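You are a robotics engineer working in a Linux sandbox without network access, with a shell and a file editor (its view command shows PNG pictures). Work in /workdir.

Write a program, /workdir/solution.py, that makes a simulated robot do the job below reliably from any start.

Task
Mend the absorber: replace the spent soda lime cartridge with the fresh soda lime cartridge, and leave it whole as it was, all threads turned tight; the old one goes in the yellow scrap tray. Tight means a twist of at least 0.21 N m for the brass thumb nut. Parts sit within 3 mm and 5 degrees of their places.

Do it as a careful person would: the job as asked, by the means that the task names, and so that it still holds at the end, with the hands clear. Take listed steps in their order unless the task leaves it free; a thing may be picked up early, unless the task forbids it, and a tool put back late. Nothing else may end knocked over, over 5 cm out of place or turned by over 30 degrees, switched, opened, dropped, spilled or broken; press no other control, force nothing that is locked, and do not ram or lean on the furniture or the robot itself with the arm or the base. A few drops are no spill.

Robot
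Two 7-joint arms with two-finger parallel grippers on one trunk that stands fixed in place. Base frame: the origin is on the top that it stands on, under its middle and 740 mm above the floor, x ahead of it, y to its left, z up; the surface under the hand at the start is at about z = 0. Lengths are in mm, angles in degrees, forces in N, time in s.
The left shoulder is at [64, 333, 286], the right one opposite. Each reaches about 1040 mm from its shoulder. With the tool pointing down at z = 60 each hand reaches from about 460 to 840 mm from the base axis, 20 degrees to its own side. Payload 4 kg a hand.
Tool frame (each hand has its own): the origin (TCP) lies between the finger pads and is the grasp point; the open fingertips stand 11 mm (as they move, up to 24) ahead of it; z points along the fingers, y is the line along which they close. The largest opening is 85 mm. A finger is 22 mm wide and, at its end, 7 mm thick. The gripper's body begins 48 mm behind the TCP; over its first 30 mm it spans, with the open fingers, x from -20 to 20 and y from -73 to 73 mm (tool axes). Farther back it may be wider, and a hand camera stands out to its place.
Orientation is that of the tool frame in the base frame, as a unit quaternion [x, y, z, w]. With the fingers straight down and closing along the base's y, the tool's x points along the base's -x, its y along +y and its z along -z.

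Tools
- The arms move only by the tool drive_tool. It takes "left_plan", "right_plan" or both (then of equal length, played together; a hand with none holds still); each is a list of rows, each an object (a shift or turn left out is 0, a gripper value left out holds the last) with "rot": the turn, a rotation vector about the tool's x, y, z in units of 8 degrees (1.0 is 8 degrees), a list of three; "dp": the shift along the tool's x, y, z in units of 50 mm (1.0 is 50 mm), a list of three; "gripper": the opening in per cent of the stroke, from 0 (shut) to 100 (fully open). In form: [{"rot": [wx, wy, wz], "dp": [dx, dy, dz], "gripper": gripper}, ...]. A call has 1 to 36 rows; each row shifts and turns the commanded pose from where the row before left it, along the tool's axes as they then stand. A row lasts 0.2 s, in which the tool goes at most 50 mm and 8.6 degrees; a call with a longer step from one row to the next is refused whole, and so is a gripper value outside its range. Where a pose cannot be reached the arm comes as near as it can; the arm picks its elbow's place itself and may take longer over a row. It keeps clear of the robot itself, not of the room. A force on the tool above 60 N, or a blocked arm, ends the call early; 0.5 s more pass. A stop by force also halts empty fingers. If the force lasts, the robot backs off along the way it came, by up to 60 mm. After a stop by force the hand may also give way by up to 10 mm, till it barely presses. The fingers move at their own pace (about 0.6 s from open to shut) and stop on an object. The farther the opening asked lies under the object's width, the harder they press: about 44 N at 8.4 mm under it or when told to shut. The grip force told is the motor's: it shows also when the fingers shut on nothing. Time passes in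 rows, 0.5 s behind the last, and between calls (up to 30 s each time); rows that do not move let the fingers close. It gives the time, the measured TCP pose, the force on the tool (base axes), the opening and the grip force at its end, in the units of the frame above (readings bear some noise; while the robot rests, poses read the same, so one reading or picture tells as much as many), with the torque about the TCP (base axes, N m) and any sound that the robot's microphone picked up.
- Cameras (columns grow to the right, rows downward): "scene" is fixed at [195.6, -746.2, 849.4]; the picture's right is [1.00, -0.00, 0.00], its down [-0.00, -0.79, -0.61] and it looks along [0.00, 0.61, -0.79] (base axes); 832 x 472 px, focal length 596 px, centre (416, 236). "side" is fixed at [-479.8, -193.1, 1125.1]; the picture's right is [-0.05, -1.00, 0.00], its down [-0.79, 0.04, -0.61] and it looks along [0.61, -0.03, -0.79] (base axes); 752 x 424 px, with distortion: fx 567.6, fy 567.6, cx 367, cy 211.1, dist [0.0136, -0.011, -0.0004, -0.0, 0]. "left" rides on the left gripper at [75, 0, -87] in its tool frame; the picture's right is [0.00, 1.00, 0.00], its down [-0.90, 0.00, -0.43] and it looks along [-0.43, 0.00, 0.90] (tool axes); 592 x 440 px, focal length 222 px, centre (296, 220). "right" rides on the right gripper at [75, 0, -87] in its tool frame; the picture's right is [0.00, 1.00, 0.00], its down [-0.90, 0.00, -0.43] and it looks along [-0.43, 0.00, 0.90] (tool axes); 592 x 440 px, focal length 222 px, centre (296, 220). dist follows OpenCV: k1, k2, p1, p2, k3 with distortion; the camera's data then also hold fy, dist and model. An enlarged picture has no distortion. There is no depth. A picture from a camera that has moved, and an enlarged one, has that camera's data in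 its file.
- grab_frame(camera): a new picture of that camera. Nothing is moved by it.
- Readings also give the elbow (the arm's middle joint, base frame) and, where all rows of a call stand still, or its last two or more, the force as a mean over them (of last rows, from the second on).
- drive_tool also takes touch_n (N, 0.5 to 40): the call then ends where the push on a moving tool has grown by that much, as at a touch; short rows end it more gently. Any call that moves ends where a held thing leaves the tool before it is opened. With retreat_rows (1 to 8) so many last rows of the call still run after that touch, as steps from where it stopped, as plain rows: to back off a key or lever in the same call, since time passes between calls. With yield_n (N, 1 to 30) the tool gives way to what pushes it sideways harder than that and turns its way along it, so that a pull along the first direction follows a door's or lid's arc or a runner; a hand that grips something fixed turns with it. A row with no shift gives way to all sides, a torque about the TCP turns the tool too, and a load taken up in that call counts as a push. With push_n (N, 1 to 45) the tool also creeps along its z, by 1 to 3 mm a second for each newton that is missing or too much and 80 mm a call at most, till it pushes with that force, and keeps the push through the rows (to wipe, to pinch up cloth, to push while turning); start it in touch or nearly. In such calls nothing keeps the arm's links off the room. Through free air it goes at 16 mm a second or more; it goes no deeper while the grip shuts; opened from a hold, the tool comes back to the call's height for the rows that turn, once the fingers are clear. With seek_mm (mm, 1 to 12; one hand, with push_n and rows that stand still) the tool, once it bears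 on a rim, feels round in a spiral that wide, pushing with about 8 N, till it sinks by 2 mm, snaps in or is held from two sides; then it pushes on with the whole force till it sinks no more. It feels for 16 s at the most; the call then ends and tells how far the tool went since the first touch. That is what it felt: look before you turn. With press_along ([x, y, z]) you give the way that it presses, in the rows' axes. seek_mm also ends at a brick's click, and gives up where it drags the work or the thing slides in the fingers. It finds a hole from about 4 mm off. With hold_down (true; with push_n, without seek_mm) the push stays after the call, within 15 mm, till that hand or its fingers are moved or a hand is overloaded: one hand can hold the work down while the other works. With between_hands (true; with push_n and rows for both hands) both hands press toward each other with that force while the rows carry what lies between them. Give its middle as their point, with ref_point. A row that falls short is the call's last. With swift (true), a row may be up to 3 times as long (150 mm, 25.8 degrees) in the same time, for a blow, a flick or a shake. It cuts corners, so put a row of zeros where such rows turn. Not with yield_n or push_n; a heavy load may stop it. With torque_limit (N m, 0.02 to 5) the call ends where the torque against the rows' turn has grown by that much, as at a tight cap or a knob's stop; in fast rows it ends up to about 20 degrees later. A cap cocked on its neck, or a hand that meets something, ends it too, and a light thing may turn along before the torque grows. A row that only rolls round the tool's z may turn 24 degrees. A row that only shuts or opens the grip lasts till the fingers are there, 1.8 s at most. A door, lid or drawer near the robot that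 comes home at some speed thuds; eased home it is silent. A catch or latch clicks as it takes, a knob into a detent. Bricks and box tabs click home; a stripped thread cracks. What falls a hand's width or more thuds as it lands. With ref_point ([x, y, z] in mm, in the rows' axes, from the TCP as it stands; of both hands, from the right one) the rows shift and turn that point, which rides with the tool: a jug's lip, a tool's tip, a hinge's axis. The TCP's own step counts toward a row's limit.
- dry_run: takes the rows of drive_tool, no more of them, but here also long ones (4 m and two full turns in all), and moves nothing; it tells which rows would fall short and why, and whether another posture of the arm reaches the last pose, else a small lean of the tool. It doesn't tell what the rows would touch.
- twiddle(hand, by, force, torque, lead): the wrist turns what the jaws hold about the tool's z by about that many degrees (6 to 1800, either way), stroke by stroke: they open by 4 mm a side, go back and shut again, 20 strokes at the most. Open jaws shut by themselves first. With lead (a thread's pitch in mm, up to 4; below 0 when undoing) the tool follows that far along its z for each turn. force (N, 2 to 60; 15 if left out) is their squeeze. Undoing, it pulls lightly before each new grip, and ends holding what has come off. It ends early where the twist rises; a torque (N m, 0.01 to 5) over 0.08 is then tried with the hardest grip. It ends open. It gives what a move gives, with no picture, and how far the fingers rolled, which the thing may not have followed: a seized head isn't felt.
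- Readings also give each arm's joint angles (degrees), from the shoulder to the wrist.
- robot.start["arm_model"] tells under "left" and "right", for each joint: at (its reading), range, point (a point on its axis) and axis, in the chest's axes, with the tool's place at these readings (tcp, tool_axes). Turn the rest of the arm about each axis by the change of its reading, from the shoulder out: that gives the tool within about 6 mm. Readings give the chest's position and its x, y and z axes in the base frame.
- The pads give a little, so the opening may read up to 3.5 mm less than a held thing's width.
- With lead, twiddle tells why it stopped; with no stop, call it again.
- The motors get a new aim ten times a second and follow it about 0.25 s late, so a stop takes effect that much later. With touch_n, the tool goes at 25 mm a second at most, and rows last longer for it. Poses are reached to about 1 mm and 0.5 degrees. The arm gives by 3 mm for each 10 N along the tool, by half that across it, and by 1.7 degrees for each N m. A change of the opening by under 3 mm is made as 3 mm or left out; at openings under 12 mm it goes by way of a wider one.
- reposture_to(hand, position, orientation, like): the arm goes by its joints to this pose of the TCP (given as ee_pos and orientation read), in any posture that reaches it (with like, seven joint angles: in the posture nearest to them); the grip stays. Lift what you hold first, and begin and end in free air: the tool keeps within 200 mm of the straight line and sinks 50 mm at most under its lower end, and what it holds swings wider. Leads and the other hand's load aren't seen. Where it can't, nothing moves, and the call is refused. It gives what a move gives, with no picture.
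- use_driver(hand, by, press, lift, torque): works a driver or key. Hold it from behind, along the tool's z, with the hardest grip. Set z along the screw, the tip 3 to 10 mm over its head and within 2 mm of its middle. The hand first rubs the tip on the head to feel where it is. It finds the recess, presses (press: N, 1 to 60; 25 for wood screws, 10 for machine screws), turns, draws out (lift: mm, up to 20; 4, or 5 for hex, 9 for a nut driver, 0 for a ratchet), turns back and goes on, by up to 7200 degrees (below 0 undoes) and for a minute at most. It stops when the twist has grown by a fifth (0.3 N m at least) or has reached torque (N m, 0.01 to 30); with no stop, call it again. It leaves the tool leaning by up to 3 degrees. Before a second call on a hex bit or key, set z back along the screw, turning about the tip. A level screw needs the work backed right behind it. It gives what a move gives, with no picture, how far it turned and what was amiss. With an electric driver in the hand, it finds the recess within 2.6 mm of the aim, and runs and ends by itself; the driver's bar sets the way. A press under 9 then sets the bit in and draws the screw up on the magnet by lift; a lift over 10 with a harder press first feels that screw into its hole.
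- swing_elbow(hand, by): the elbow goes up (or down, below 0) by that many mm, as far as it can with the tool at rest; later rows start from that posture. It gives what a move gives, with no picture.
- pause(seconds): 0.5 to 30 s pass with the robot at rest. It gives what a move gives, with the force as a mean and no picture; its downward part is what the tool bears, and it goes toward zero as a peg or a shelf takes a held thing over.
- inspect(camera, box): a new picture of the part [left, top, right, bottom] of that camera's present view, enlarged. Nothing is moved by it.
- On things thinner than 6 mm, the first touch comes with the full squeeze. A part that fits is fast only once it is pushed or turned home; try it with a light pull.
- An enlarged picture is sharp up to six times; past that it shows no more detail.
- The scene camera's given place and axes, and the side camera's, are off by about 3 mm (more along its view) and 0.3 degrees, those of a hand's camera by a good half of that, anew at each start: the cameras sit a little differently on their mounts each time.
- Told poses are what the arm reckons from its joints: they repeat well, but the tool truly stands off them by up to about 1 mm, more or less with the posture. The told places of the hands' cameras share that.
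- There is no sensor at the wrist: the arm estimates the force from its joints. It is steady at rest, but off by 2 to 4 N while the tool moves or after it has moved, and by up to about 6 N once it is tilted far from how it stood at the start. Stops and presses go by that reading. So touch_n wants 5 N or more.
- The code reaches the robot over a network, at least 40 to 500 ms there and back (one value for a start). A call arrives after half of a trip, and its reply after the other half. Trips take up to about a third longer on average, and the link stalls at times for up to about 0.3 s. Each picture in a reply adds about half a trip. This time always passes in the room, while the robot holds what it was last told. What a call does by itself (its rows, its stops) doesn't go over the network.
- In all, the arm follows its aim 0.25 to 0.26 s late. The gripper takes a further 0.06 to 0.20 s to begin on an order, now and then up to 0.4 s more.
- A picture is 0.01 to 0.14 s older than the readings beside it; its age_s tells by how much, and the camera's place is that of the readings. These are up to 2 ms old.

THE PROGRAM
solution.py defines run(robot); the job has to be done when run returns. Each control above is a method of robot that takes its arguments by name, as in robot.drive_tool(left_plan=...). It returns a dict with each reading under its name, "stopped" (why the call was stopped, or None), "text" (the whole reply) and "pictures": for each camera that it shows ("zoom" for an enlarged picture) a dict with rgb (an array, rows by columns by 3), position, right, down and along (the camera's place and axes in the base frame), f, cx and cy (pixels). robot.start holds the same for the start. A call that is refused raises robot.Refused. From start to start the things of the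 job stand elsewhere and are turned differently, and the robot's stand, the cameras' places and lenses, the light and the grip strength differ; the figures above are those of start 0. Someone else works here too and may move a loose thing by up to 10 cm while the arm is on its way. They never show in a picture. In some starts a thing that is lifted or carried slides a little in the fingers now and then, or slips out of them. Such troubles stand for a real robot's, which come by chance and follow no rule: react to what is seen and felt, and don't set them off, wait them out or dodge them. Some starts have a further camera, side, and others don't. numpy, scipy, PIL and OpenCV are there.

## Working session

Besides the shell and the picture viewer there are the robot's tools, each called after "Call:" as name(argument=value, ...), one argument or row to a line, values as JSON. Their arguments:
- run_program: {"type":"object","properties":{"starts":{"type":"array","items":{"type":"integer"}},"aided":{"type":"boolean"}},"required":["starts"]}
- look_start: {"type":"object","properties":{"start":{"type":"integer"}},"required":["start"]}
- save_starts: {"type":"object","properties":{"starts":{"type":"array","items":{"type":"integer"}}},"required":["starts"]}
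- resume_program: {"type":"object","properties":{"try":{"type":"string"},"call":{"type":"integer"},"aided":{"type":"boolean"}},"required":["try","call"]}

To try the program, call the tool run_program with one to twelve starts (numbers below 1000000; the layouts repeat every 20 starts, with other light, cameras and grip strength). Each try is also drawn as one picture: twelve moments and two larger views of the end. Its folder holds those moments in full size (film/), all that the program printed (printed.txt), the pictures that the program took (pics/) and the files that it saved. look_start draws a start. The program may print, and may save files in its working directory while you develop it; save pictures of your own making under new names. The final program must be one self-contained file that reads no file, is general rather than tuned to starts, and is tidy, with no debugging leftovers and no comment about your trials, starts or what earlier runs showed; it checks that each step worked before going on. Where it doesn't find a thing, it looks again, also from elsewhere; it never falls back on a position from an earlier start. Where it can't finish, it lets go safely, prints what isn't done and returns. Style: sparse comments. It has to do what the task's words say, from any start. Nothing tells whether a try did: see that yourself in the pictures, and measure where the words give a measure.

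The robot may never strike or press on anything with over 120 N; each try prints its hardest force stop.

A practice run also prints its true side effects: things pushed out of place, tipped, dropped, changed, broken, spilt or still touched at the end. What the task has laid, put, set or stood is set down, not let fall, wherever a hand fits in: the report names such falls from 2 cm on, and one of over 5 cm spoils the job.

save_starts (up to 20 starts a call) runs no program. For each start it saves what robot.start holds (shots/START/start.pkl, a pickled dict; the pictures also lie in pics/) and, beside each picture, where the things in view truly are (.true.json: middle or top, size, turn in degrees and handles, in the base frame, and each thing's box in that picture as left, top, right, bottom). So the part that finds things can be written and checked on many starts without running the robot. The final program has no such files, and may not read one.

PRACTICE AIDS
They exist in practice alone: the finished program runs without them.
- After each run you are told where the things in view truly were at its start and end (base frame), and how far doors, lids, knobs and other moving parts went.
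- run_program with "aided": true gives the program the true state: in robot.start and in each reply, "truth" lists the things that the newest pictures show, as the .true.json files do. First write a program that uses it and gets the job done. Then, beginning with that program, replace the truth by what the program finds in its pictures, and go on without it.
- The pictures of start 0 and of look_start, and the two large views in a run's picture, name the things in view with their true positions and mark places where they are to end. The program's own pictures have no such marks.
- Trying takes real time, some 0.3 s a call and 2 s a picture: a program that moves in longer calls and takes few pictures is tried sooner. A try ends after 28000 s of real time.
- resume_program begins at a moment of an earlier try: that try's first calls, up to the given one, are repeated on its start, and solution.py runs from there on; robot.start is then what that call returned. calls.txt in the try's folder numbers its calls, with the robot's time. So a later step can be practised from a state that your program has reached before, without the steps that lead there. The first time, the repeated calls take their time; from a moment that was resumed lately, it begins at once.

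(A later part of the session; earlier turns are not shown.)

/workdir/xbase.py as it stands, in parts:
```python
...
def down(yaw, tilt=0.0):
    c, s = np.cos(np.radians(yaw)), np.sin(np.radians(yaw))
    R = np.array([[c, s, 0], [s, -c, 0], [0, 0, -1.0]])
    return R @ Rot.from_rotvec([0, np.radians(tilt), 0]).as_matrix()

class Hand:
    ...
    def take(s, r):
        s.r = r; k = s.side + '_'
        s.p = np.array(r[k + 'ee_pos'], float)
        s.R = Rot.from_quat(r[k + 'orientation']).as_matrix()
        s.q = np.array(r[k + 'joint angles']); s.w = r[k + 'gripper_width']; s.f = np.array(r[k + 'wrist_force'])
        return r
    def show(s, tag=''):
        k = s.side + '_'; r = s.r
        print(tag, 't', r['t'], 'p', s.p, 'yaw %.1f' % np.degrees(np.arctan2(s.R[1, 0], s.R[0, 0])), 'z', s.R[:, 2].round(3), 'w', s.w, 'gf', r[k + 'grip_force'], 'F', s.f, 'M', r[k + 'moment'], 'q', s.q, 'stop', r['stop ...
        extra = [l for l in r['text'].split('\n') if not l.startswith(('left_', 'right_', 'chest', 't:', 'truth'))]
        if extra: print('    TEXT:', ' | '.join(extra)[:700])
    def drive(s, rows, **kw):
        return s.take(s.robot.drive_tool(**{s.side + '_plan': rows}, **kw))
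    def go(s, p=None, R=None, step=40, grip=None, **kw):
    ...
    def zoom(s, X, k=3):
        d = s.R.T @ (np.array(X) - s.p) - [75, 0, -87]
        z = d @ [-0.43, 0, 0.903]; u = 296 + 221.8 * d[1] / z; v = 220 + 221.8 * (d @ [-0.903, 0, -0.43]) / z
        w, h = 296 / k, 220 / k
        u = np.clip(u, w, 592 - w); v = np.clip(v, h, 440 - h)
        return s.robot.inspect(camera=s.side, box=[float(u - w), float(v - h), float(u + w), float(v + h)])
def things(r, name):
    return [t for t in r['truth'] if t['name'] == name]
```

View /workdir/v/a.png

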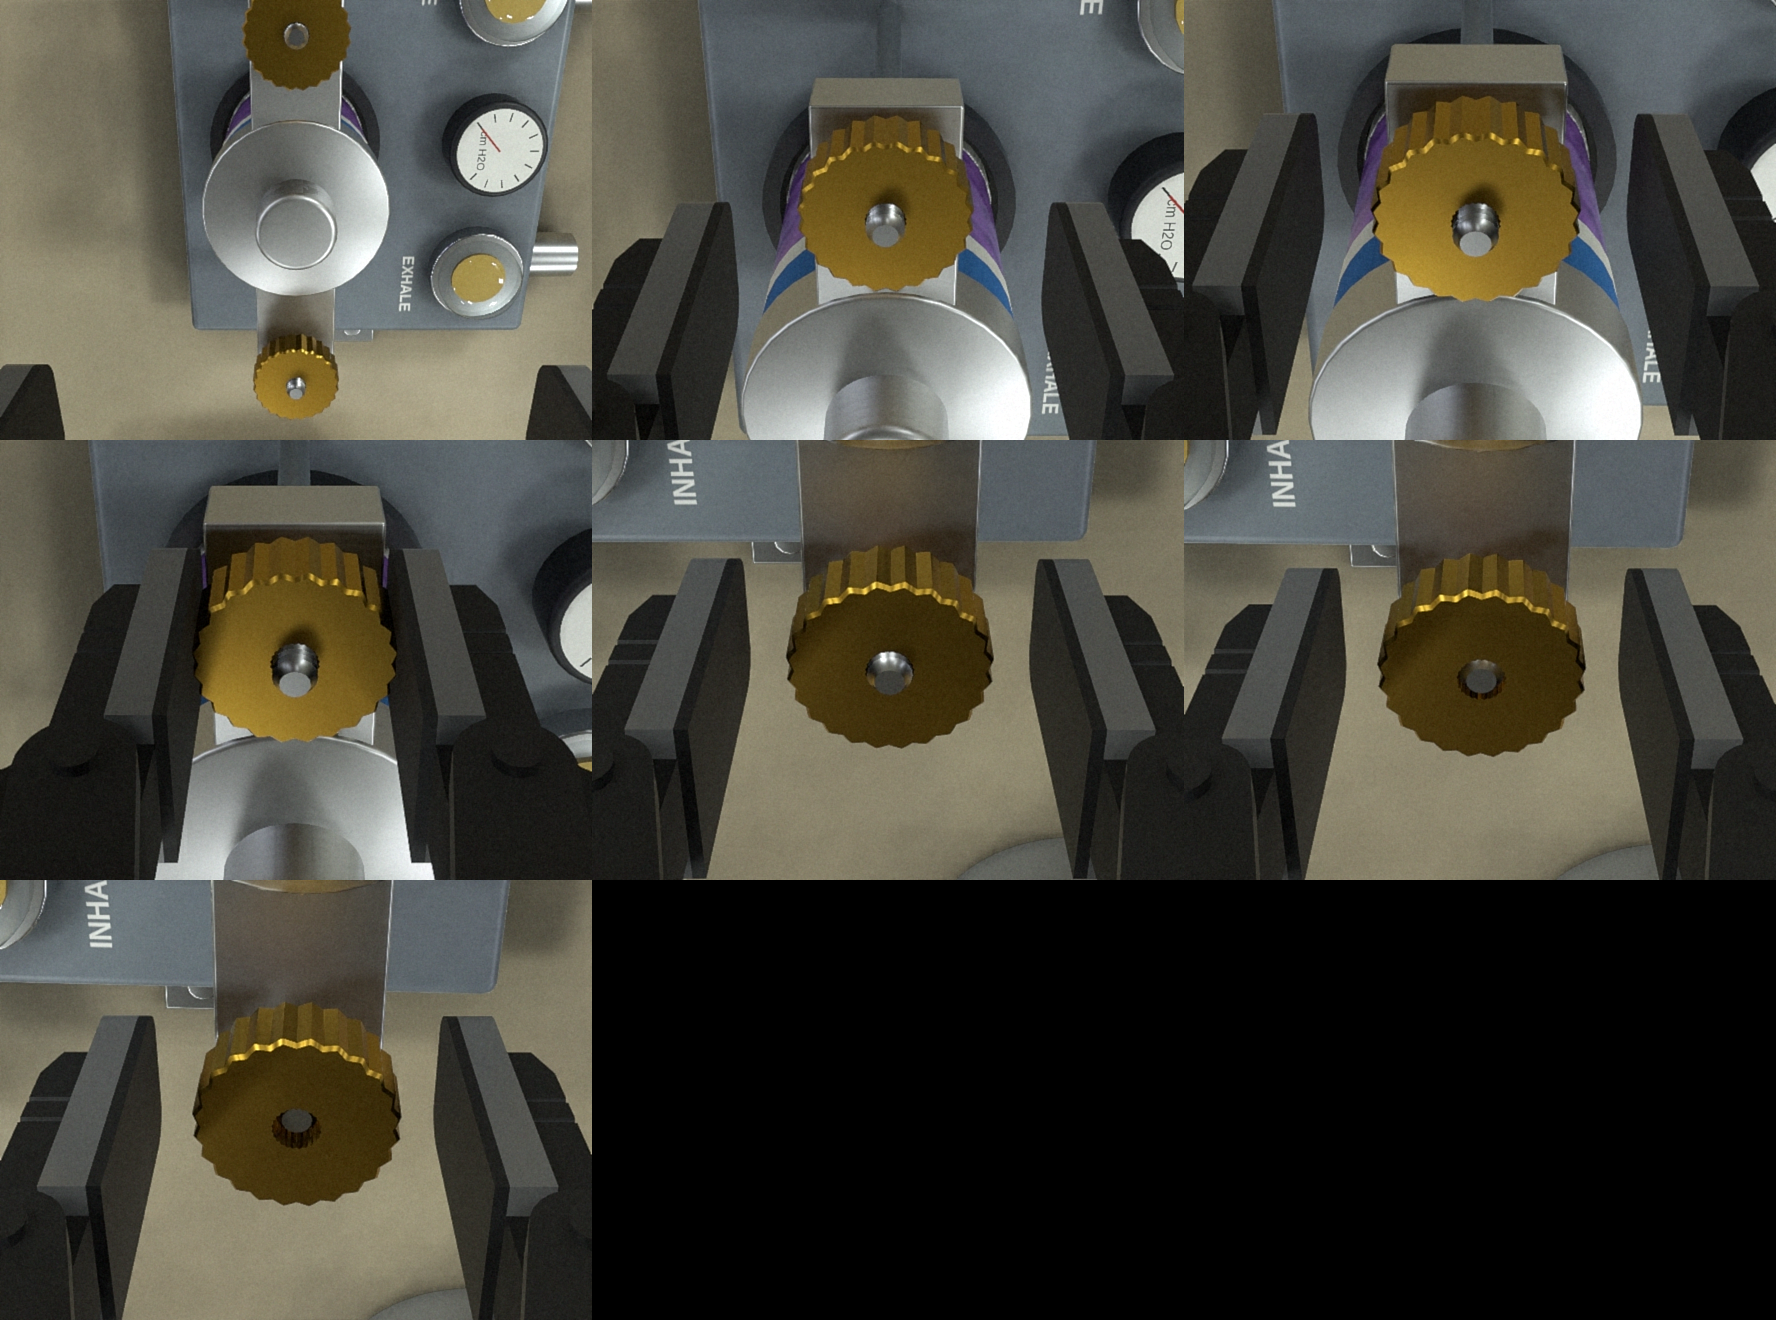

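```bash
cd /workdir; cat xbase.py - > solution.py <<'E'
def run(robot):
    h = Hand(robot, 'left')
    nuts = [np.array(t['centre']) for t in things(robot.start, 'brass thumb nut')]
    C = (nuts[0] + nuts[1]) / 2
    h.go([C[0], C[1], 380], down(135)); h.show('over')
    n = np.array([204.4, -114.9, 0])
    h.go(n + [0, 0, 170], down(135), grip=45); h.show('above nut')
    for i in range(2):
        h.drive([{}]); h.show('still')
    h.take(robot.pause(seconds=2)); h.show('pause')
    for i in range(3):
        h.go(n + [0, 0, 170], down(135)); h.show('corr')
    for d in (0.3, 0.3, 0.3, -0.3, -0.3, -0.3):
        h.drive([{'dp': [d / 50, 0, 0]}]); h.show('x %g' % d)
    h.drive([{'rot': [0, 0, 3.0]}] * 3); h.show('roll+72')
    h.drive([{'rot': [0, 0, -3.0]}] * 13); h.show('roll-312')
    h.drive([{}]); h.show('still')
    h.drive([{'rot': [0, 0, 3.0]}] * 13); h.show('roll+312')
    h.drive([{}]); h.show('still')
    R0 = h.R.copy(); yaw = np.degrees(np.arctan2(R0[1, 0], R0[0, 0]))
    h.go(n + [0, 0, 137], down(yaw), step=10, grip=38); h.show('at nut')
    h.go(n + [0, 0, 137], down(yaw)); h.show('at nut')
    for k in range(26):
        N = 12
        rows = [{'gripper': 22 / .85}] + [{'rot': [0, 0, -3.0], 'dp': [0, 0, -24 / 360 / 50]}] * N
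        h.drive(rows); h.show('turn %d' % k)
        if k >= 20: 
            r = h.zoom(n + [0, 0, h.p[2] - 8], 4); print(things(r, 'brass thumb nut')[0])
            h.drive([{'dp': [0, 0, -2 / 50]}] + [{}] * 2); h.show('pull')
            r = h.zoom(n + [0, 0, h.p[2] - 8], 4); print(things(r, 'brass thumb nut')[0])
            h.drive([{'dp': [0, 0, 2 / 50]}] + [{}] * 2); h.show('back')
        h.drive([{'gripper': 37 / .85}] + [{'rot': [0, 0, 3.0]}] * N); h.show('  back')
E
```

```text
(no output)
```

Call:
run_program(
  starts=[9],
  aided=true,
)

```text
start 9: the program ran to its end; ended at 310 s after 97 calls; force stops 0; side effects: none; picture: runs/005_start9/film.png
truly, at the start (base frame, mm): fresh soda lime cartridge middle [259.0, 29.0, 34.0], turned 148.0 degrees; seal ring middle [243.0, -153.0, 96.0], turned -45.0 degrees; clamp lid middle [243.0, -153.0, 116.0], turned -45.0 degrees; brass thumb nut middle [204.0, -115.0, 121.0], turned -45.0 degrees; brass thumb nut middle [281.0, -192.0, 121.0], turned -45.0 degrees; spent soda lime cartridge middle [243.0, -153.0, 64.0], turned -45.0 degrees; yellow scrap tray top [414.0, -355.0, 4.0], turned -38.0 degrees; leaflet middle [447.0, 72.0, 133.0], turned -44.0 degrees; scrap tray middle [414.0, -355.0, 15.0], turned -38.0 degrees
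truly, at the end (base frame, mm): fresh soda lime cartridge middle [259.0, 29.0, 34.0], turned 148.0 degrees; seal ring middle [243.0, -153.0, 96.0], turned -45.0 degrees; clamp lid middle [243.0, -153.0, 117.0], turned -45.0 degrees; brass thumb nut middle [204.0, -115.0, 127.0], turned -36.0 degrees; brass thumb nut middle [281.0, -192.0, 121.0], turned -45.0 degrees; spent soda lime cartridge middle [243.0, -153.0, 64.0], turned -45.0 degrees; yellow scrap tray top [414.0, -355.0, 4.0], turned -38.0 degrees; leaflet middle [447.0, 72.0, 133.0], turned -44.0 degrees; scrap tray middle [414.0, -355.0, 15.0], turned -38.0 degrees
0.4] M [0.03, -0.56, 0.0] q [111.   43.   66.8  96.4 -42.2  69.6 -24.7] stop None []
    TEXT: left joints allow a turn about the tool's z of: [290.0, -10.0]
{'name': 'brass thumb nut', 'centre': [204.0, -115.0, 127.0], 'size': [28.0, 28.0, 15.0], 'yaw': -36.0, 'tilt': 0, 'foot_top_z': [120.0, 135.0]}
pull t 290.7 p [ 204.4 -114.2  168.1] yaw -9.1 z [-0. -0. -1.] w 22.3 gf 0.1 F [-2.7  0.4  0.4] M [-0.16, -0.61, 0.03] q [111.   42.8  66.9  96.3 -42.   69.7 -24.9] stop None []
    TEXT: left joints allow a turn about the tool's z of: [290.0, -10.0]
{'name': 'brass thumb nut', 'centre': [204.0, -115.0, 127.0], 'size': [28.0, 28.0, 15.0], 'yaw': -36.0, 'tilt': 0, 'foot_top_z': [120.0, 135.0]}
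back t 292.4 p [ 204.5 -114.4  166.5] yaw -9.1 z [-0. -0. -1.] w 22.3 gf 0.0 F [-3.   0.   0.6] M [-0.01, -0.5, 0.04] q [111.   42.9  66.7  96.4 -42.1  69.5 -24.9] stop None []
    TEXT: left joints allow a turn about the tool's z of: [290.0, -10.0]
  back t 297.3 p [ 204.  -114.6  166.6] yaw 62.9 z [-0. -0. -1.] w 37.6 gf 0.1 F [-3.3 -1.  -1. ] M [0.01, -0.48, -0.02] q [ 32.3  69.1 -96.7  92.9  68.6  95.1 169.7] stop None []
    TEXT: left joints allow a turn about the tool's z of: [10.0, -360.0]
turn 25 t 302.1 p [ 203.7 -114.4  167.4] yaw -8.8 z [-0. -0. -1.] w 22.3 gf 0.1 F [-1.3 -1.3 -1.4] M [0.3, -0.31, 0.06] q [111.7  44.1  68.9  96.2 -43.5  71.  -24. ] stop None []
    TEXT: left joints allow a turn about the tool's z of: [290.0, 0.0]
{'name': 'brass thumb nut', 'centre': [204.0, -115.0, 127.0], 'size': [28.0, 28.0, 15.0], 'yaw': -36.0, 'tilt': 0, 'foot_top_z': [120.0, 135.0]}
pull t 303.7 p [ 204.2 -114.7  169.5] yaw -8.9 z [-0.  0. -1.] w 22.3 gf 0.1 F [-1.1 -1.1 -1. ] M [0.17, -0.12, -0.09] q [111.7  44.   68.9  95.9 -43.2  71.2 -24.1] stop None []
    TEXT: left joints allow a turn about the tool's z of: [290.0, 0.0]
{'name': 'brass thumb nut', 'centre': [204.0, -115.0, 127.0], 'size': [28.0, 28.0, 15.0], 'yaw': -36.0, 'tilt': 0, 'foot_top_z': [120.0, 135.0]}
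back t 305.4 p [ 204.3 -114.7  167.5] yaw -8.9 z [-0.  0. -1.] w 22.3 gf 0.1 F [-0.9 -0.7 -0.9] M [-0.05, -0.19, 0.01] q [111.7  44.1  68.8  96.1 -43.4  71.  -24. ] stop None []
    TEXT: left joints allow a turn about the tool's z of: [290.0, 0.0]
  back t 310.2 p [ 204.8 -115.2  167.9] yaw 62.8 z [-0.01  0.   -1.  ] w 37.6 gf 0.0 F [-2.5  0.2  0.2] M [-0.02, -0.38, -0.11] q [ 32.5  70.2 -98.2  92.6  69.5  96.6 169.5] stop None []
    TEXT: left joints allow a turn about the tool's z of: [10.0, -360.0]
```

```bash
cd /workdir; grep -v "joints allow a turn about the tool's z of: \[[-0-9., ]*\]$" runs/005_start9/printed.txt | cut -c1-230
```

```text
over t 2.1 p [ 241.5 -154.1  380.1] yaw 134.7 z [ 0.    0.01 -1.  ] w 85.2 gf 0.1 F [-2.5 -2.6 -1.9] M [0.29, -0.3, -0.01] q [ 58.7  31.1 -23.   53.4  12.1  97.7 148.2] stop None []
above nut t 4.0 p [ 203.9 -115.1  169.6] yaw 135.3 z [-0. -0. -1.] w 45.1 gf 0.0 F [-2.2 -2.6 -2.1] M [0.29, -0.32, 0.04] q [ 58.1  31.1 -20.8  93.8  12.3  57.2 141.9] stop None []
still t 4.9 p [ 204.1 -114.9  170.4] yaw 135.3 z [-0.01 -0.01 -1.  ] w 45.1 gf 0.0 F [-2.1 -2.7 -1.9] M [0.24, -0.31, 0.0] q [ 57.8  30.9 -20.9  94.   12.2  57.  142. ] stop None []
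still t 5.8 p [ 204.1 -114.9  170.3] yaw 135.3 z [-0.01 -0.01 -1.  ] w 45.1 gf 0.0 F [-2.2 -2.9 -1.8] M [0.25, -0.33, 0.0] q [ 57.8  31.  -20.9  94.   12.2  57.  142. ] stop None []
pause t 8.5 p [ 204.1 -114.9  170.3] yaw 135.3 z [-0.01 -0.01 -1.  ] w 45.1 gf 0.0 F [-2.2 -2.8 -1.7] M [0.24, -0.32, 0.0] q [ 57.8  31.  -20.9  94.   12.2  57.  142. ] stop None []
corr t 9.4 p [ 204.  -115.   170.3] yaw 135.0 z [ 0. -0. -1.] w 45.1 gf 0.0 F [-3.2 -1.7 -1.9] M [0.23, -0.4, -0.1] q [ 58.2  31.1 -20.8  93.8  12.7  57.4 142. ] stop None []
corr t 10.4 p [ 204.  -114.9  168.8] yaw 135.0 z [ 0. -0. -1.] w 45.1 gf 0.1 F [-3.1 -1.3 -2.5] M [0.2, -0.53, -0.1] q [ 58.3  31.2 -20.8  93.9  12.7  57.2 141.9] stop None []
corr t 11.3 p [ 205.3 -115.2  170. ] yaw 135.0 z [-0.    0.01 -1.  ] w 45.1 gf 0.0 F [-3.4 -1.3 -1.5] M [0.12, -0.54, 0.04] q [ 58.   31.4 -20.9  93.1  12.5  58.2 142.3] stop None []
x 0.3 t 12.2 p [ 205.2 -115.4  170.1] yaw 135.0 z [-0.    0.01 -1.  ] w 45.1 gf 0.1 F [-3.1 -1.3 -1.8] M [0.12, -0.52, 0.04] q [ 58.   31.4 -20.9  93.1  12.5  58.2 142.3] stop None []
x 0.3 t 13.1 p [ 204.3 -114.6  170. ] yaw 135.0 z [-0.    0.01 -1.  ] w 45.1 gf 0.0 F [-2.6 -1.2 -1.8] M [0.24, -0.56, -0.11] q [ 58.   31.3 -21.   93.3  12.5  58.1 142.2] stop None []
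x 0.3 t 14.0 p [ 204.4 -114.6  170.1] yaw 135.0 z [-0.    0.01 -1.  ] w 45.1 gf 0.1 F [-2.8 -1.4 -1.8] M [0.26, -0.6, -0.11] q [ 58.   31.3 -21.   93.3  12.5  58.1 142.2] stop None []
x -0.3 t 14.9 p [ 204.4 -114.6  170.1] yaw 135.0 z [-0.    0.01 -1.  ] w 45.1 gf 0.0 F [-2.7 -1.1 -1.8] M [0.22, -0.57, -0.12] q [ 58.   31.3 -20.9  93.3  12.5  58.1 142.2] stop None []
x -0.3 t 15.9 p [ 204.4 -114.6  170.1] yaw 135.0 z [-0.    0.01 -1.  ] w 45.1 gf 0.0 F [-2.7 -1.2 -1.5] M [0.23, -0.57, -0.12] q [ 58.   31.3 -21.   93.3  12.5  58.1 142.2] stop None []
x -0.3 t 16.8 p [ 205.2 -115.1  170.2] yaw 135.0 z [-0.    0.01 -1.  ] w 45.1 gf 0.2 F [-2.4 -1.2 -1.7] M [0.28, -0.47, 0.05] q [ 58.   31.5 -20.9  93.1  12.5  58.2 142.3] stop None []
roll+72 t 18.8 p [ 205.7 -115.1  170.2] yaw 62.9 z [-0.01  0.   -1.  ] w 45.1 gf 0.1 F [-2.3 -0.9 -1.2] M [0.08, -0.5, 0.01] q [ 31.7  60.4 -85.9  92.1  60.   85.5 175.6] stop None []
roll-312 t 23.8 p [ 205.2 -114.7  170.6] yaw 15.2 z [-0.  0. -1.] w 45.1 gf 0.1 F [-3.6 -1.2 -3.9] M [0.28, -0.49, -0.02] q [110.1  41.8  64.8  95.6 -40.1  69.2 -50.9] stop None []
still t 24.7 p [ 205.1 -114.8  170.7] yaw 14.9 z [ 0.  0. -1.] w 45.1 gf 0.1 F [-3.8 -1.5 -3.8] M [0.3, -0.46, -0.04] q [110.1  41.8  64.7  95.6 -40.   69.2 -50.8] stop None []
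roll+312 t 29.7 p [ 205.8 -115.   170.1] yaw 62.9 z [-0.01  0.   -1.  ] w 45.1 gf 0.1 F [-1.8 -2.6 -1.3] M [0.4, -0.35, 0.0] q [  32.9   71.7 -100.4   92.2   70.7   99.1  168.7] stop None []
still t 30.6 p [ 205.7 -115.   170.5] yaw 63.1 z [-0.01  0.   -1.  ] w 45.1 gf 0.1 F [-1.9 -2.6 -1.2] M [0.28, -0.4, -0.08] q [  32.9   71.6 -100.3   92.2   70.7   99.1  168.5] stop None []
at nut t 32.1 p [ 204.  -115.1  137.5] yaw 63.1 z [ 0. -0. -1.] w 38.4 gf 0.0 F [-3.3 -1.5  0.7] M [0.17, -0.52, 0.22] q [ 32.7  73.9 -97.7  95.4  73.3  95.9 166.9] stop None []
at nut t 33.0 p [ 204.3 -114.8  137.4] yaw 63.0 z [ 0. -0. -1.] w 38.4 gf 0.1 F [-4.7 -2.7  1.6] M [0.15, -0.56, 0.19] q [ 32.5  73.9 -97.7  95.5  73.4  95.8 166.9] stop None []
turn 0 t 38.1 p [ 205.2 -115.   138.1] yaw -8.5 z [-0. -0. -1.] w 27.1 gf 25.6 F [-0.2 -0.9  0.8] M [-0.14, -0.47, -0.05] q [109.9  45.2  64.8  98.4 -44.8  66.1 -23.5] stop None []
  back t 43.0 p [ 204.5 -114.6  137.6] yaw 62.9 z [-0.  0. -1.] w 37.2 gf 0.1 F [-2.4 -0.8  0.7] M [0.12, -0.35, -0.06] q [ 32.5  73.4 -97.1  94.9  72.5  95.3 167.8] stop None []
turn 1 t 47.9 p [ 204.7 -115.   138.5] yaw -8.6 z [ 0. -0. -1.] w 28.1 gf 26.0 F [-0.7 -2.4 -0.4] M [0.1, -0.47, 0.07] q [109.3  44.2  62.9  98.4 -43.2  65.  -24.8] stop None []
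  back t 52.8 p [ 204.3 -114.5  139.1] yaw 62.9 z [-0. -0. -1.] w 36.8 gf 0.0 F [-1.8  0.4  0.6] M [-0.07, -0.3, 0.23] q [ 32.1  71.3 -94.8  95.1  70.8  92.7 168.5] stop None []
turn 2 t 57.7 p [ 204.9 -115.2  139.6] yaw -8.6 z [-0.   -0.01 -1.  ] w 27.1 gf 25.3 F [ 0.1 -3.8 -2.9] M [0.36, -0.37, -0.03] q [109.4  44.3  63.4  98.4 -43.6  65.4 -24.4] stop None []
  back t 62.6 p [ 204.7 -114.   140.4] yaw 62.8 z [-0.01 -0.   -1.  ] w 37.2 gf 0.2 F [-4.1 -0.3 -0.3] M [0.0, -0.63, -0.23] q [ 31.9  71.2 -94.9  95.1  70.6  92.7 168.9] stop None []
turn 3 t 67.7 p [ 205.4 -115.1  140.6] yaw -8.6 z [ 0. -0. -1.] w 27.6 gf 26.6 F [-0.6 -1.8 -0.3] M [0.17, -0.56, 0.14] q [109.2  44.   63.   98.1 -43.   65.4 -24.9] stop None []
  back t 72.7 p [ 204.4 -114.3  141. ] yaw 62.8 z [-0.  0. -1.] w 36.4 gf 0.1 F [-2.3 -2.5 -1.7] M [0.32, -0.38, 0.1] q [ 32.2  71.2 -95.   94.8  70.5  93.1 168.9] stop None []
turn 4 t 77.6 p [ 205.3 -115.3  141.7] yaw -8.6 z [-0. -0. -1.] w 27.1 gf 24.7 F [ 1.  -2.3 -1.7] M [-0.01, -0.23, -0.01] q [109.7  44.7  64.6  98.  -44.1  66.5 -23.9] stop None []
  back t 82.5 p [ 204.9 -114.6  143. ] yaw 62.8 z [-0.  0. -1.] w 37.2 gf 0.2 F [-2.6 -1.6 -1. ] M [0.44, -0.47, 0.09] q [ 32.6  73.2 -97.8  94.7  72.4  96.1 167.8] stop None []
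turn 5 t 87.6 p [ 205.4 -115.   143.1] yaw -8.4 z [ 0. -0. -1.] w 27.6 gf 26.4 F [ 0.6 -2.9 -1. ] M [0.15, -0.37, -0.04] q [110.7  45.4  66.4  98.1 -45.   67.3 -23.3] stop None []
  back t 92.5 p [ 204.8 -114.4  143.5] yaw 62.8 z [-0.  0. -1.] w 36.4 gf 0.1 F [-2.7 -1.8 -1.2] M [0.28, -0.44, 0.06] q [ 32.8  74.1 -99.   94.6  73.1  97.4 167.4] stop None []
turn 6 t 97.3 p [ 204.2 -114.8  144.1] yaw -8.7 z [ 0. -0. -1.] w 27.1 gf 24.3 F [-0.4 -1.1 -0.1] M [0.16, -0.27, -0.06] q [110.8  45.3  66.3  97.9 -44.8  67.5 -23.3] stop None []
  back t 102.2 p [ 204.6 -115.1  144.5] yaw 62.9 z [-0. -0. -1.] w 37.2 gf 0.0 F [-2.8  0.2  0.2] M [0.01, -0.38, 0.03] q [ 32.7  74.  -99.1  94.7  73.2  97.2 167.4] stop None []
turn 7 t 107.1 p [ 203.9 -114.8  146.3] yaw -9.1 z [-0. -0. -1.] w 27.6 gf 26.0 F [-1.9 -1.1 -0.9] M [0.17, -0.27, 0.14] q [110.8  45.3  66.7  97.9 -44.9  67.9 -22.8] stop None []
  back t 112.2 p [ 204.  -114.8  146.7] yaw 62.7 z [-0.  0. -1.] w 37.6 gf 0.1 F [-3.  -2.6 -1.6] M [0.45, -0.48, 0.08] q [ 32.6  72.8 -97.9  94.5  72.   96.2 168. ] stop None []
turn 8 t 117.1 p [ 205.  -114.9  147.3] yaw -8.5 z [ 0. -0. -1.] w 28.1 gf 26.6 F [ 1.8 -3.5 -1.8] M [0.31, -0.27, -0.06] q [111.   45.2  66.9  97.8 -44.8  67.9 -23.5] stop None []
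  back t 122.2 p [ 204.6 -114.2  147.4] yaw 62.8 z [-0. -0. -1.] w 36.8 gf 0.0 F [-2.9 -0.5 -1.7] M [0.23, -0.39, 0.02] q [ 32.4  72.8 -98.1  94.5  71.9  96.1 168. ] stop None []
turn 9 t 127.0 p [ 204.8 -114.9  149. ] yaw -8.8 z [ 0.   -0.01 -1.  ] w 26.8 gf 26.9 F [ 0.7 -2.5 -2.1] M [0.08, -0.57, -0.03] q [110.4  44.1  65.3  97.8 -43.5  67.  -24.2] stop None []
  back t 132.1 p [ 204.8 -114.6  148.1] yaw 62.7 z [-0.01  0.   -1.  ] w 37.2 gf 0.1 F [-1.9 -1.6  1.2] M [0.25, -0.21, 0.09] q [ 32.2  71.7 -96.8  94.4  70.9  94.8 168.9] stop None []
turn 10 t 137.0 p [ 204.7 -114.9  149.7] yaw -8.8 z [-0. -0. -1.] w 28.1 gf 27.1 F [-1.4 -2.1 -0.1] M [0.24, -0.33, -0.05] q [110.8  45.   66.9  97.5 -44.5  68.4 -23.3] stop None []
  back t 142.3 p [ 204.6 -114.9  150.2] yaw 63.1 z [-0.01  0.   -1.  ] w 37.2 gf 0.0 F [-1.5 -2.1 -1.1] M [0.35, -0.11, 0.01] q [ 32.5  72.6 -98.2  94.1  71.6  96.4 168. ] stop None []
turn 11 t 147.2 p [ 204.5 -115.   150.2] yaw -8.9 z [-0. -0. -1.] w 27.1 gf 25.0 F [-2.6 -3.1 -2.3] M [0.52, -0.53, -0.01] q [110.1  44.   64.9  97.4 -43.   67.4 -24.4] stop None []
  back t 152.2 p [ 205.2 -114.7  150.5] yaw 62.8 z [-0. -0. -1.] w 37.6 gf 0.0 F [-3.1 -1.2 -1.8] M [0.28, -0.57, 0.15] q [ 32.1  70.4 -95.6  94.3  70.   93.7 169.1] stop None []
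turn 12 t 157.3 p [ 204.4 -114.8  152.4] yaw -8.9 z [ 0. -0. -1.] w 27.6 gf 25.2 F [-1.1 -2.4 -1.3] M [0.14, -0.41, 0.0] q [110.3  43.8  65.   97.3 -42.7  67.5 -24.7] stop None []
  back t 162.6 p [ 204.7 -114.3  151.9] yaw 63.2 z [-0.01  0.   -1.  ] w 36.8 gf 0.1 F [-1.8 -0.8 -1. ] M [0.15, -0.52, 0.01] q [ 32.2  70.3 -95.7  93.9  69.7  94.  169. ] stop None []
turn 13 t 167.7 p [ 204.8 -114.9  153.2] yaw -8.6 z [ 0.  0. -1.] w 28.1 gf 26.5 F [-1.6 -2.4 -1.9] M [0.17, -0.61, -0.01] q [110.3  43.8  65.1  96.9 -42.4  67.8 -25.4] stop None []
  back t 172.8 p [ 205.2 -114.6  152.8] yaw 62.8 z [-0.01  0.   -1.  ] w 37.2 gf 0.0 F [-1.4 -2.2 -1.1] M [0.32, -0.26, 0.05] q [ 32.2  70.3 -95.8  93.7  69.6  94.2 169.5] stop None []
turn 14 t 177.7 p [ 204.5 -115.1  154.4] yaw -8.8 z [ 0. -0. -1.] w 27.1 gf 26.6 F [-1.6 -1.4 -1.9] M [0.1, -0.51, -0.06] q [110.2  43.5  65.   97.1 -42.4  67.7 -25.1] stop None []
  back t 182.7 p [ 204.8 -115.   154. ] yaw 63.0 z [-0.  0. -1.] w 37.2 gf 0.0 F [-2.9 -2.3 -1.6] M [0.44, -0.37, -0.07] q [ 32.2  70.3 -96.   93.8  69.7  94.3 169.2] stop None []
turn 15 t 187.8 p [ 204.7 -114.7  155.2] yaw -8.8 z [-0. -0. -1.] w 28.1 gf 26.1 F [-1.  -3.4 -3.2] M [0.18, -0.53, -0.09] q [110.1  43.4  64.9  97.1 -42.4  67.7 -25.1] stop None []
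  back t 192.7 p [ 205.1 -114.4  155.5] yaw 62.9 z [-0.  0. -1.] w 36.8 gf 0.0 F [-2.5 -2.5 -1. ] M [0.19, -0.5, 0.04] q [ 32.2  70.2 -96.2  93.8  69.6  94.4 169.2] stop None []
turn 16 t 197.5 p [ 204.  -114.8  157.1] yaw -8.9 z [ 0. -0. -1.] w 27.1 gf 25.9 F [-2.  -2.  -0.8] M [0.21, -0.39, 0.14] q [111.5  44.9  68.2  97.  -44.3  69.6 -23.2] stop None []
  back t 202.3 p [ 204.3 -114.8  157.5] yaw 62.9 z [-0.  0. -1.] w 37.6 gf 0.0 F [-1.9 -0.8 -1. ] M [0.04, -0.4, 0.01] q [  33.    73.2 -100.1   93.4   72.1   98.7  167.8] stop None []
turn 17 t 207.3 p [ 205.  -114.4  158.7] yaw -8.9 z [-0. -0. -1.] w 22.3 gf 0.4 F [ 0.1 -0.3  1.5] M [0.14, -0.16, -0.17] q [111.4  44.9  68.5  96.9 -44.5  70.  -23.1] stop None []
  back t 212.1 p [ 204.5 -114.8  157.7] yaw 62.9 z [-0.  0. -1.] w 37.6 gf 0.1 F [-3.2 -0.4 -2. ] M [0.07, -0.64, 0.04] q [ 32.7  72.1 -99.   93.6  71.3  97.4 168.2] stop None []
turn 18 t 217.0 p [ 204.5 -114.5  159.6] yaw -8.9 z [-0. -0. -1.] w 21.6 gf 0.1 F [-2.4 -1.2 -1.7] M [0.17, -0.34, 0.05] q [111.5  44.7  68.5  97.  -44.4  69.9 -23.2] stop None []
  back t 221.9 p [ 204.8 -114.9  159.4] yaw 62.8 z [-0. -0. -1.] w 37.6 gf 0.0 F [-2.3 -0.2  0.2] M [0.12, -0.31, 0.04] q [ 32.6  72.  -99.   93.4  71.1  97.3 168.5] stop None []
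turn 19 t 226.7 p [ 204.7 -114.8  161. ] yaw -8.8 z [ 0.    0.01 -1.  ] w 21.6 gf 0.0 F [-2.6 -1.5 -0.5] M [0.25, -0.48, -0.16] q [111.5  44.8  68.4  96.4 -43.8  70.4 -23.9] stop None []
  back t 231.6 p [ 204.7 -114.4  160.8] yaw 62.7 z [-0.  0. -1.] w 37.6 gf 0.1 F [-3.4 -1.   0.3] M [0.1, -0.41, 0.21] q [ 32.7  71.8 -99.   93.4  71.   97.5 168.5] stop None []
turn 20 t 236.4 p [ 204.9 -114.5  161.8] yaw -8.7 z [-0. -0. -1.] w 21.6 gf 0.0 F [-2.3 -0.9 -2.3] M [0.07, -0.33, -0.06] q [111.4  44.5  68.4  96.6 -44.   70.3 -23.6] stop None []
{'name': 'brass thumb nut', 'centre': [204.0, -115.0, 127.0], 'size': [28.0, 28.0, 15.0], 'yaw': -36.0, 'tilt': 0, 'foot_top_z': [120.0, 135.0]}
pull t 238.1 p [ 204.7 -114.2  163.6] yaw -9.1 z [-0. -0. -1.] w 21.6 gf 0.0 F [-1.9 -0.2 -0.8] M [0.14, -0.28, -0.12] q [111.3  44.3  68.3  96.4 -43.7  70.5 -23.5] stop None []
{'name': 'brass thumb nut', 'centre': [204.0, -115.0, 127.0], 'size': [28.0, 28.0, 15.0], 'yaw': -36.0, 'tilt': 0, 'foot_top_z': [120.0, 135.0]}
back t 239.7 p [ 204.9 -114.2  161.5] yaw -9.1 z [-0. -0. -1.] w 21.6 gf 0.2 F [-1.1 -1.4 -1. ] M [0.26, -0.1, -0.1] q [111.2  44.4  68.2  96.6 -43.9  70.3 -23.4] stop None []
  back t 244.8 p [ 204.9 -115.1  161.6] yaw 62.8 z [-0.01 -0.   -1.  ] w 37.6 gf 0.0 F [-1.7 -0.7 -1.3] M [0.21, -0.31, 0.17] q [ 32.5  71.7 -99.   93.2  70.8  97.2 168.7] stop None []
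turn 21 t 249.6 p [ 203.9 -115.   163.6] yaw -8.8 z [-0. -0. -1.] w 22.3 gf 0.0 F [-4.  -0.9 -1.1] M [0.03, -0.5, -0.07] q [111.7  44.5  68.8  96.5 -43.9  70.5 -23.8] stop None []
{'name': 'brass thumb nut', 'centre': [204.0, -115.0, 127.0], 'size': [28.0, 28.0, 15.0], 'yaw': -36.0, 'tilt': 0, 'foot_top_z': [120.0, 135.0]}
pull t 251.3 p [ 204.1 -114.7  164.7] yaw -8.9 z [-0. -0. -1.] w 22.3 gf 0.0 F [-3.7 -0.6 -1.1] M [0.05, -0.49, -0.05] q [111.7  44.3  68.7  96.4 -43.7  70.6 -23.6] stop None []
{'name': 'brass thumb nut', 'centre': [204.0, -115.0, 127.0], 'size': [28.0, 28.0, 15.0], 'yaw': -36.0, 'tilt': 0, 'foot_top_z': [120.0, 135.0]}
back t 252.9 p [ 204.3 -114.7  162.6] yaw -8.9 z [-0. -0. -1.] w 22.3 gf 0.1 F [-3.4 -0.8 -0.7] M [0.0, -0.52, 0.07] q [111.6  44.5  68.6  96.6 -43.9  70.3 -23.5] stop None []
  back t 257.9 p [ 204.6 -115.   163.1] yaw 63.0 z [ 0. -0. -1.] w 37.6 gf 0.0 F [-2.4 -1.9 -0.1] M [0.35, -0.44, 0.05] q [ 32.7  71.5 -99.1  93.5  71.   97.4 168.2] stop None []
turn 22 t 262.9 p [ 203.8 -114.7  163.7] yaw -8.8 z [ 0.  0. -1.] w 22.3 gf 0.1 F [-3.5 -2.2  0.1] M [0.29, -0.64, -0.07] q [111.6  44.4  68.5  96.3 -43.6  70.6 -24. ] stop None []
{'name': 'brass thumb nut', 'centre': [204.0, -115.0, 127.0], 'size': [28.0, 28.0, 15.0], 'yaw': -36.0, 'tilt': 0, 'foot_top_z': [120.0, 135.0]}
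pull t 264.6 p [ 204.3 -114.8  165.9] yaw -9.1 z [-0.  0. -1.] w 22.3 gf 0.0 F [-3.7 -2.2  0.6] M [0.15, -0.47, 0.0] q [111.5  44.2  68.4  96.1 -43.3  70.8 -23.9] stop None []
{'name': 'brass thumb nut', 'centre': [204.0, -115.0, 127.0], 'size': [28.0, 28.0, 15.0], 'yaw': -36.0, 'tilt': 0, 'foot_top_z': [120.0, 135.0]}
back t 266.2 p [ 204.1 -114.5  163.6] yaw -9.1 z [ 0.  0. -1.] w 22.3 gf 0.1 F [-2.7 -2.6  1. ] M [0.32, -0.37, -0.14] q [111.4  44.3  68.3  96.3 -43.5  70.5 -23.8] stop None []
  back t 271.2 p [ 204.7 -114.4  164.6] yaw 62.8 z [-0. -0. -1.] w 37.6 gf 0.0 F [-3.4 -0.7 -1. ] M [0.18, -0.53, -0.1] q [ 32.6  71.5 -99.4  93.1  70.7  97.7 168.7] stop None []
turn 23 t 276.1 p [ 204.2 -114.4  165.4] yaw -8.7 z [-0. -0. -1.] w 22.3 gf 0.1 F [-1.3 -2.8 -1.5] M [0.34, -0.16, 0.01] q [111.6  44.2  68.7  96.5 -43.7  70.6 -23.8] stop None []
{'name': 'brass thumb nut', 'centre': [204.0, -115.0, 127.0], 'size': [28.0, 28.0, 15.0], 'yaw': -36.0, 'tilt': 0, 'foot_top_z': [120.0, 135.0]}
pull t 277.7 p [ 204.5 -114.1  167.2] yaw -8.9 z [-0. -0. -1.] w 22.3 gf 0.1 F [-1.3 -2.5 -0.6] M [0.23, -0.37, 0.02] q [111.5  44.   68.7  96.2 -43.5  70.8 -23.7] stop None []
{'name': 'brass thumb nut', 'centre': [204.0, -115.0, 127.0], 'size': [28.0, 28.0, 15.0], 'yaw': -36.0, 'tilt': 0, 'foot_top_z': [120.0, 135.0]}
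back t 279.4 p [ 204.9 -114.1  165. ] yaw -8.9 z [-0. -0. -1.] w 22.3 gf 0.0 F [-0.6 -2.1 -0.1] M [0.3, -0.18, -0.09] q [111.5  44.1  68.5  96.4 -43.6  70.6 -23.6] stop None []
  back t 284.2 p [ 204.3 -114.4  165.9] yaw 62.9 z [-0.01 -0.   -1.  ] w 37.6 gf 0.0 F [-1.  -0.1 -0.1] M [0.0, -0.13, -0.15] q [ 32.5  71.4 -99.5  93.   70.5  97.7 168.6] stop None []
turn 24 t 289.1 p [ 204.2 -114.1  166.3] yaw -9.2 z [-0. -0. -1.] w 22.3 gf 0.2 F [-2.9 -0.3  0.4] M [0.03, -0.56, 0.0] q [111.   43.   66.8  96.4 -42.2  69.6 -24.7] stop None []
{'name': 'brass thumb nut', 'centre': [204.0, -115.0, 127.0], 'size': [28.0, 28.0, 15.0], 'yaw': -36.0, 'tilt': 0, 'foot_top_z': [120.0, 135.0]}
pull t 290.7 p [ 204.4 -114.2  168.1] yaw -9.1 z [-0. -0. -1.] w 22.3 gf 0.1 F [-2.7  0.4  0.4] M [-0.16, -0.61, 0.03] q [111.   42.8  66.9  96.3 -42.   69.7 -24.9] stop None []
{'name': 'brass thumb nut', 'centre': [204.0, -115.0, 127.0], 'size': [28.0, 28.0, 15.0], 'yaw': -36.0, 'tilt': 0, 'foot_top_z': [120.0, 135.0]}
back t 292.4 p [ 204.5 -114.4  166.5] yaw -9.1 z [-0. -0. -1.] w 22.3 gf 0.0 F [-3.   0.   0.6] M [-0.01, -0.5, 0.04] q [111.   42.9  66.7  96.4 -42.1  69.5 -24.9] stop None []
  back t 297.3 p [ 204.  -114.6  166.6] yaw 62.9 z [-0. -0. -1.] w 37.6 gf 0.1 F [-3.3 -1.  -1. ] M [0.01, -0.48, -0.02] q [ 32.3  69.1 -96.7  92.9  68.6  95.1 169.7] stop None []
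turn 25 t 302.1 p [ 203.7 -114.4  167.4] yaw -8.8 z [-0. -0. -1.] w 22.3 gf 0.1 F [-1.3 -1.3 -1.4] M [0.3, -0.31, 0.06] q [111.7  44.1  68.9  96.2 -43.5  71.  -24. ] stop None []
{'name': 'brass thumb nut', 'centre': [204.0, -115.0, 127.0], 'size': [28.0, 28.0, 15.0], 'yaw': -36.0, 'tilt': 0, 'foot_top_z': [120.0, 135.0]}
pull t 303.7 p [ 204.2 -114.7  169.5] yaw -8.9 z [-0.  0. -1.] w 22.3 gf 0.1 F [-1.1 -1.1 -1. ] M [0.17, -0.12, -0.09] q [111.7  44.   68.9  95.9 -43.2  71.2 -24.1] stop None []
{'name': 'brass thumb nut', 'centre': [204.0, -115.0, 127.0], 'size': [28.0, 28.0, 15.0], 'yaw': -36.0, 'tilt': 0, 'foot_top_z': [120.0, 135.0]}
back t 305.4 p [ 204.3 -114.7  167.5] yaw -8.9 z [-0.  0. -1.] w 22.3 gf 0.1 F [-0.9 -0.7 -0.9] M [-0.05, -0.19, 0.01] q [111.7  44.1  68.8  96.1 -43.4  71.  -24. ] stop None []
  back t 310.2 p [ 204.8 -115.2  167.9] yaw 62.8 z [-0.01  0.   -1.  ] w 37.6 gf 0.0 F [-2.5  0.2  0.2] M [-0.02, -0.38, -0.11] q [ 32.5  70.2 -98.2  92.6  69.5  96.6 169.5] stop None []
```

```bash
cd /workdir; cat xbase.py - > solution.py <<'E'
def proj(p,X):
    d=np.array(X)-p['position']
    z=d@p['along']
    return p['cx']+p['f']*(d@p['right'])/z, p['cy']+p['f']*(d@p['down'])/z, z
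def shot(robot,cam,X,k):
    p=robot.start['pictures'][cam]; H,W=p['rgb'].shape[:2]
    u,v,z=proj(p,X); w,h=W/2/k,H/2/k
    u=np.clip(u,w,W-w); v=np.clip(v,h,H-h)
    return robot.inspect(camera=cam, box=[u-w,v-h,u+w,v+h])
def run(robot):
    h = Hand(robot, 'left')
    nuts = [np.array(t['centre']) for t in things(robot.start, 'brass thumb nut')]
    C = (nuts[0] + nuts[1]) / 2
    h.go([C[0], C[1], 380], down(270)); h.show('over')
    h.go([C[0]+60, C[1], 200], down(0)); h.show('over')
    shot(robot,'scene',h.p+[0,0,100],2); shot(robot,'side',h.p+[0,0,100],2)
    h.go([C[0]+60, C[1], 200], down(-90), grip=56); h.show('over')
    shot(robot,'scene',h.p+[0,0,100],2); shot(robot,'side',h.p+[0,0,100],2)
    h.go([C[0]+60, C[1], 200], down(-90), grip=28); h.show('over')
    shot(robot,'scene',h.p+[0,0,50],3)
    for w in (24, 56, 85):
        h.go([C[0], C[1], 170], down(-90), grip=w)
    h.go([C[0]-110, C[1]-60, 170], down(-90))
    for w in (24, 56, 85):
        h.go([C[0]-110, C[1]-60, 32], down(-90), grip=w)
        h.go([C[0]-110, C[1]-60, 5], down(-90), step=2, touch_n=6); h.show('touch %d'%w)
    h.go([C[0]-110, C[1]-60, 170], down(-90))
    n = np.array([204.4, -114.9, 0])
    h.go(n + [0, 0, 170], down(-72), grip=40); h.show('above nut')
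    h.go(n + [0, 0, 141], down(-72), step=10); h.show('at nut')
    h.drive([{'rot': [0, 0, 3.0]}] * 5); h.show('roll+120')
    for k in range(2):
        N = 10
        rows = [{'gripper': 22 / .85}] + [{'rot': [0, 0, -3.0], 'dp': [0, 0, -24 / 360 / 50]}] * N
        h.drive(rows); h.show('turn %d' % k)
        h.drive([{'gripper': 37 / .85}] + [{'rot': [0, 0, 3.0]}] * N); h.show('  back')
    h.drive([{'rot': [0, 0, -3.0]}] * 5); h.show('roll-120')
    r = h.zoom(n + [0, 0, 129], 4); print(things(r, 'brass thumb nut')[0])
    h.take(robot.twiddle(hand='left', by=720, lead=1.0, force=20, torque=0.3)); h.show('twiddle')
    r = h.zoom(n + [0, 0, 129], 4); print(things(r, 'brass thumb nut')[0])
E
```

```text
(no output)
```

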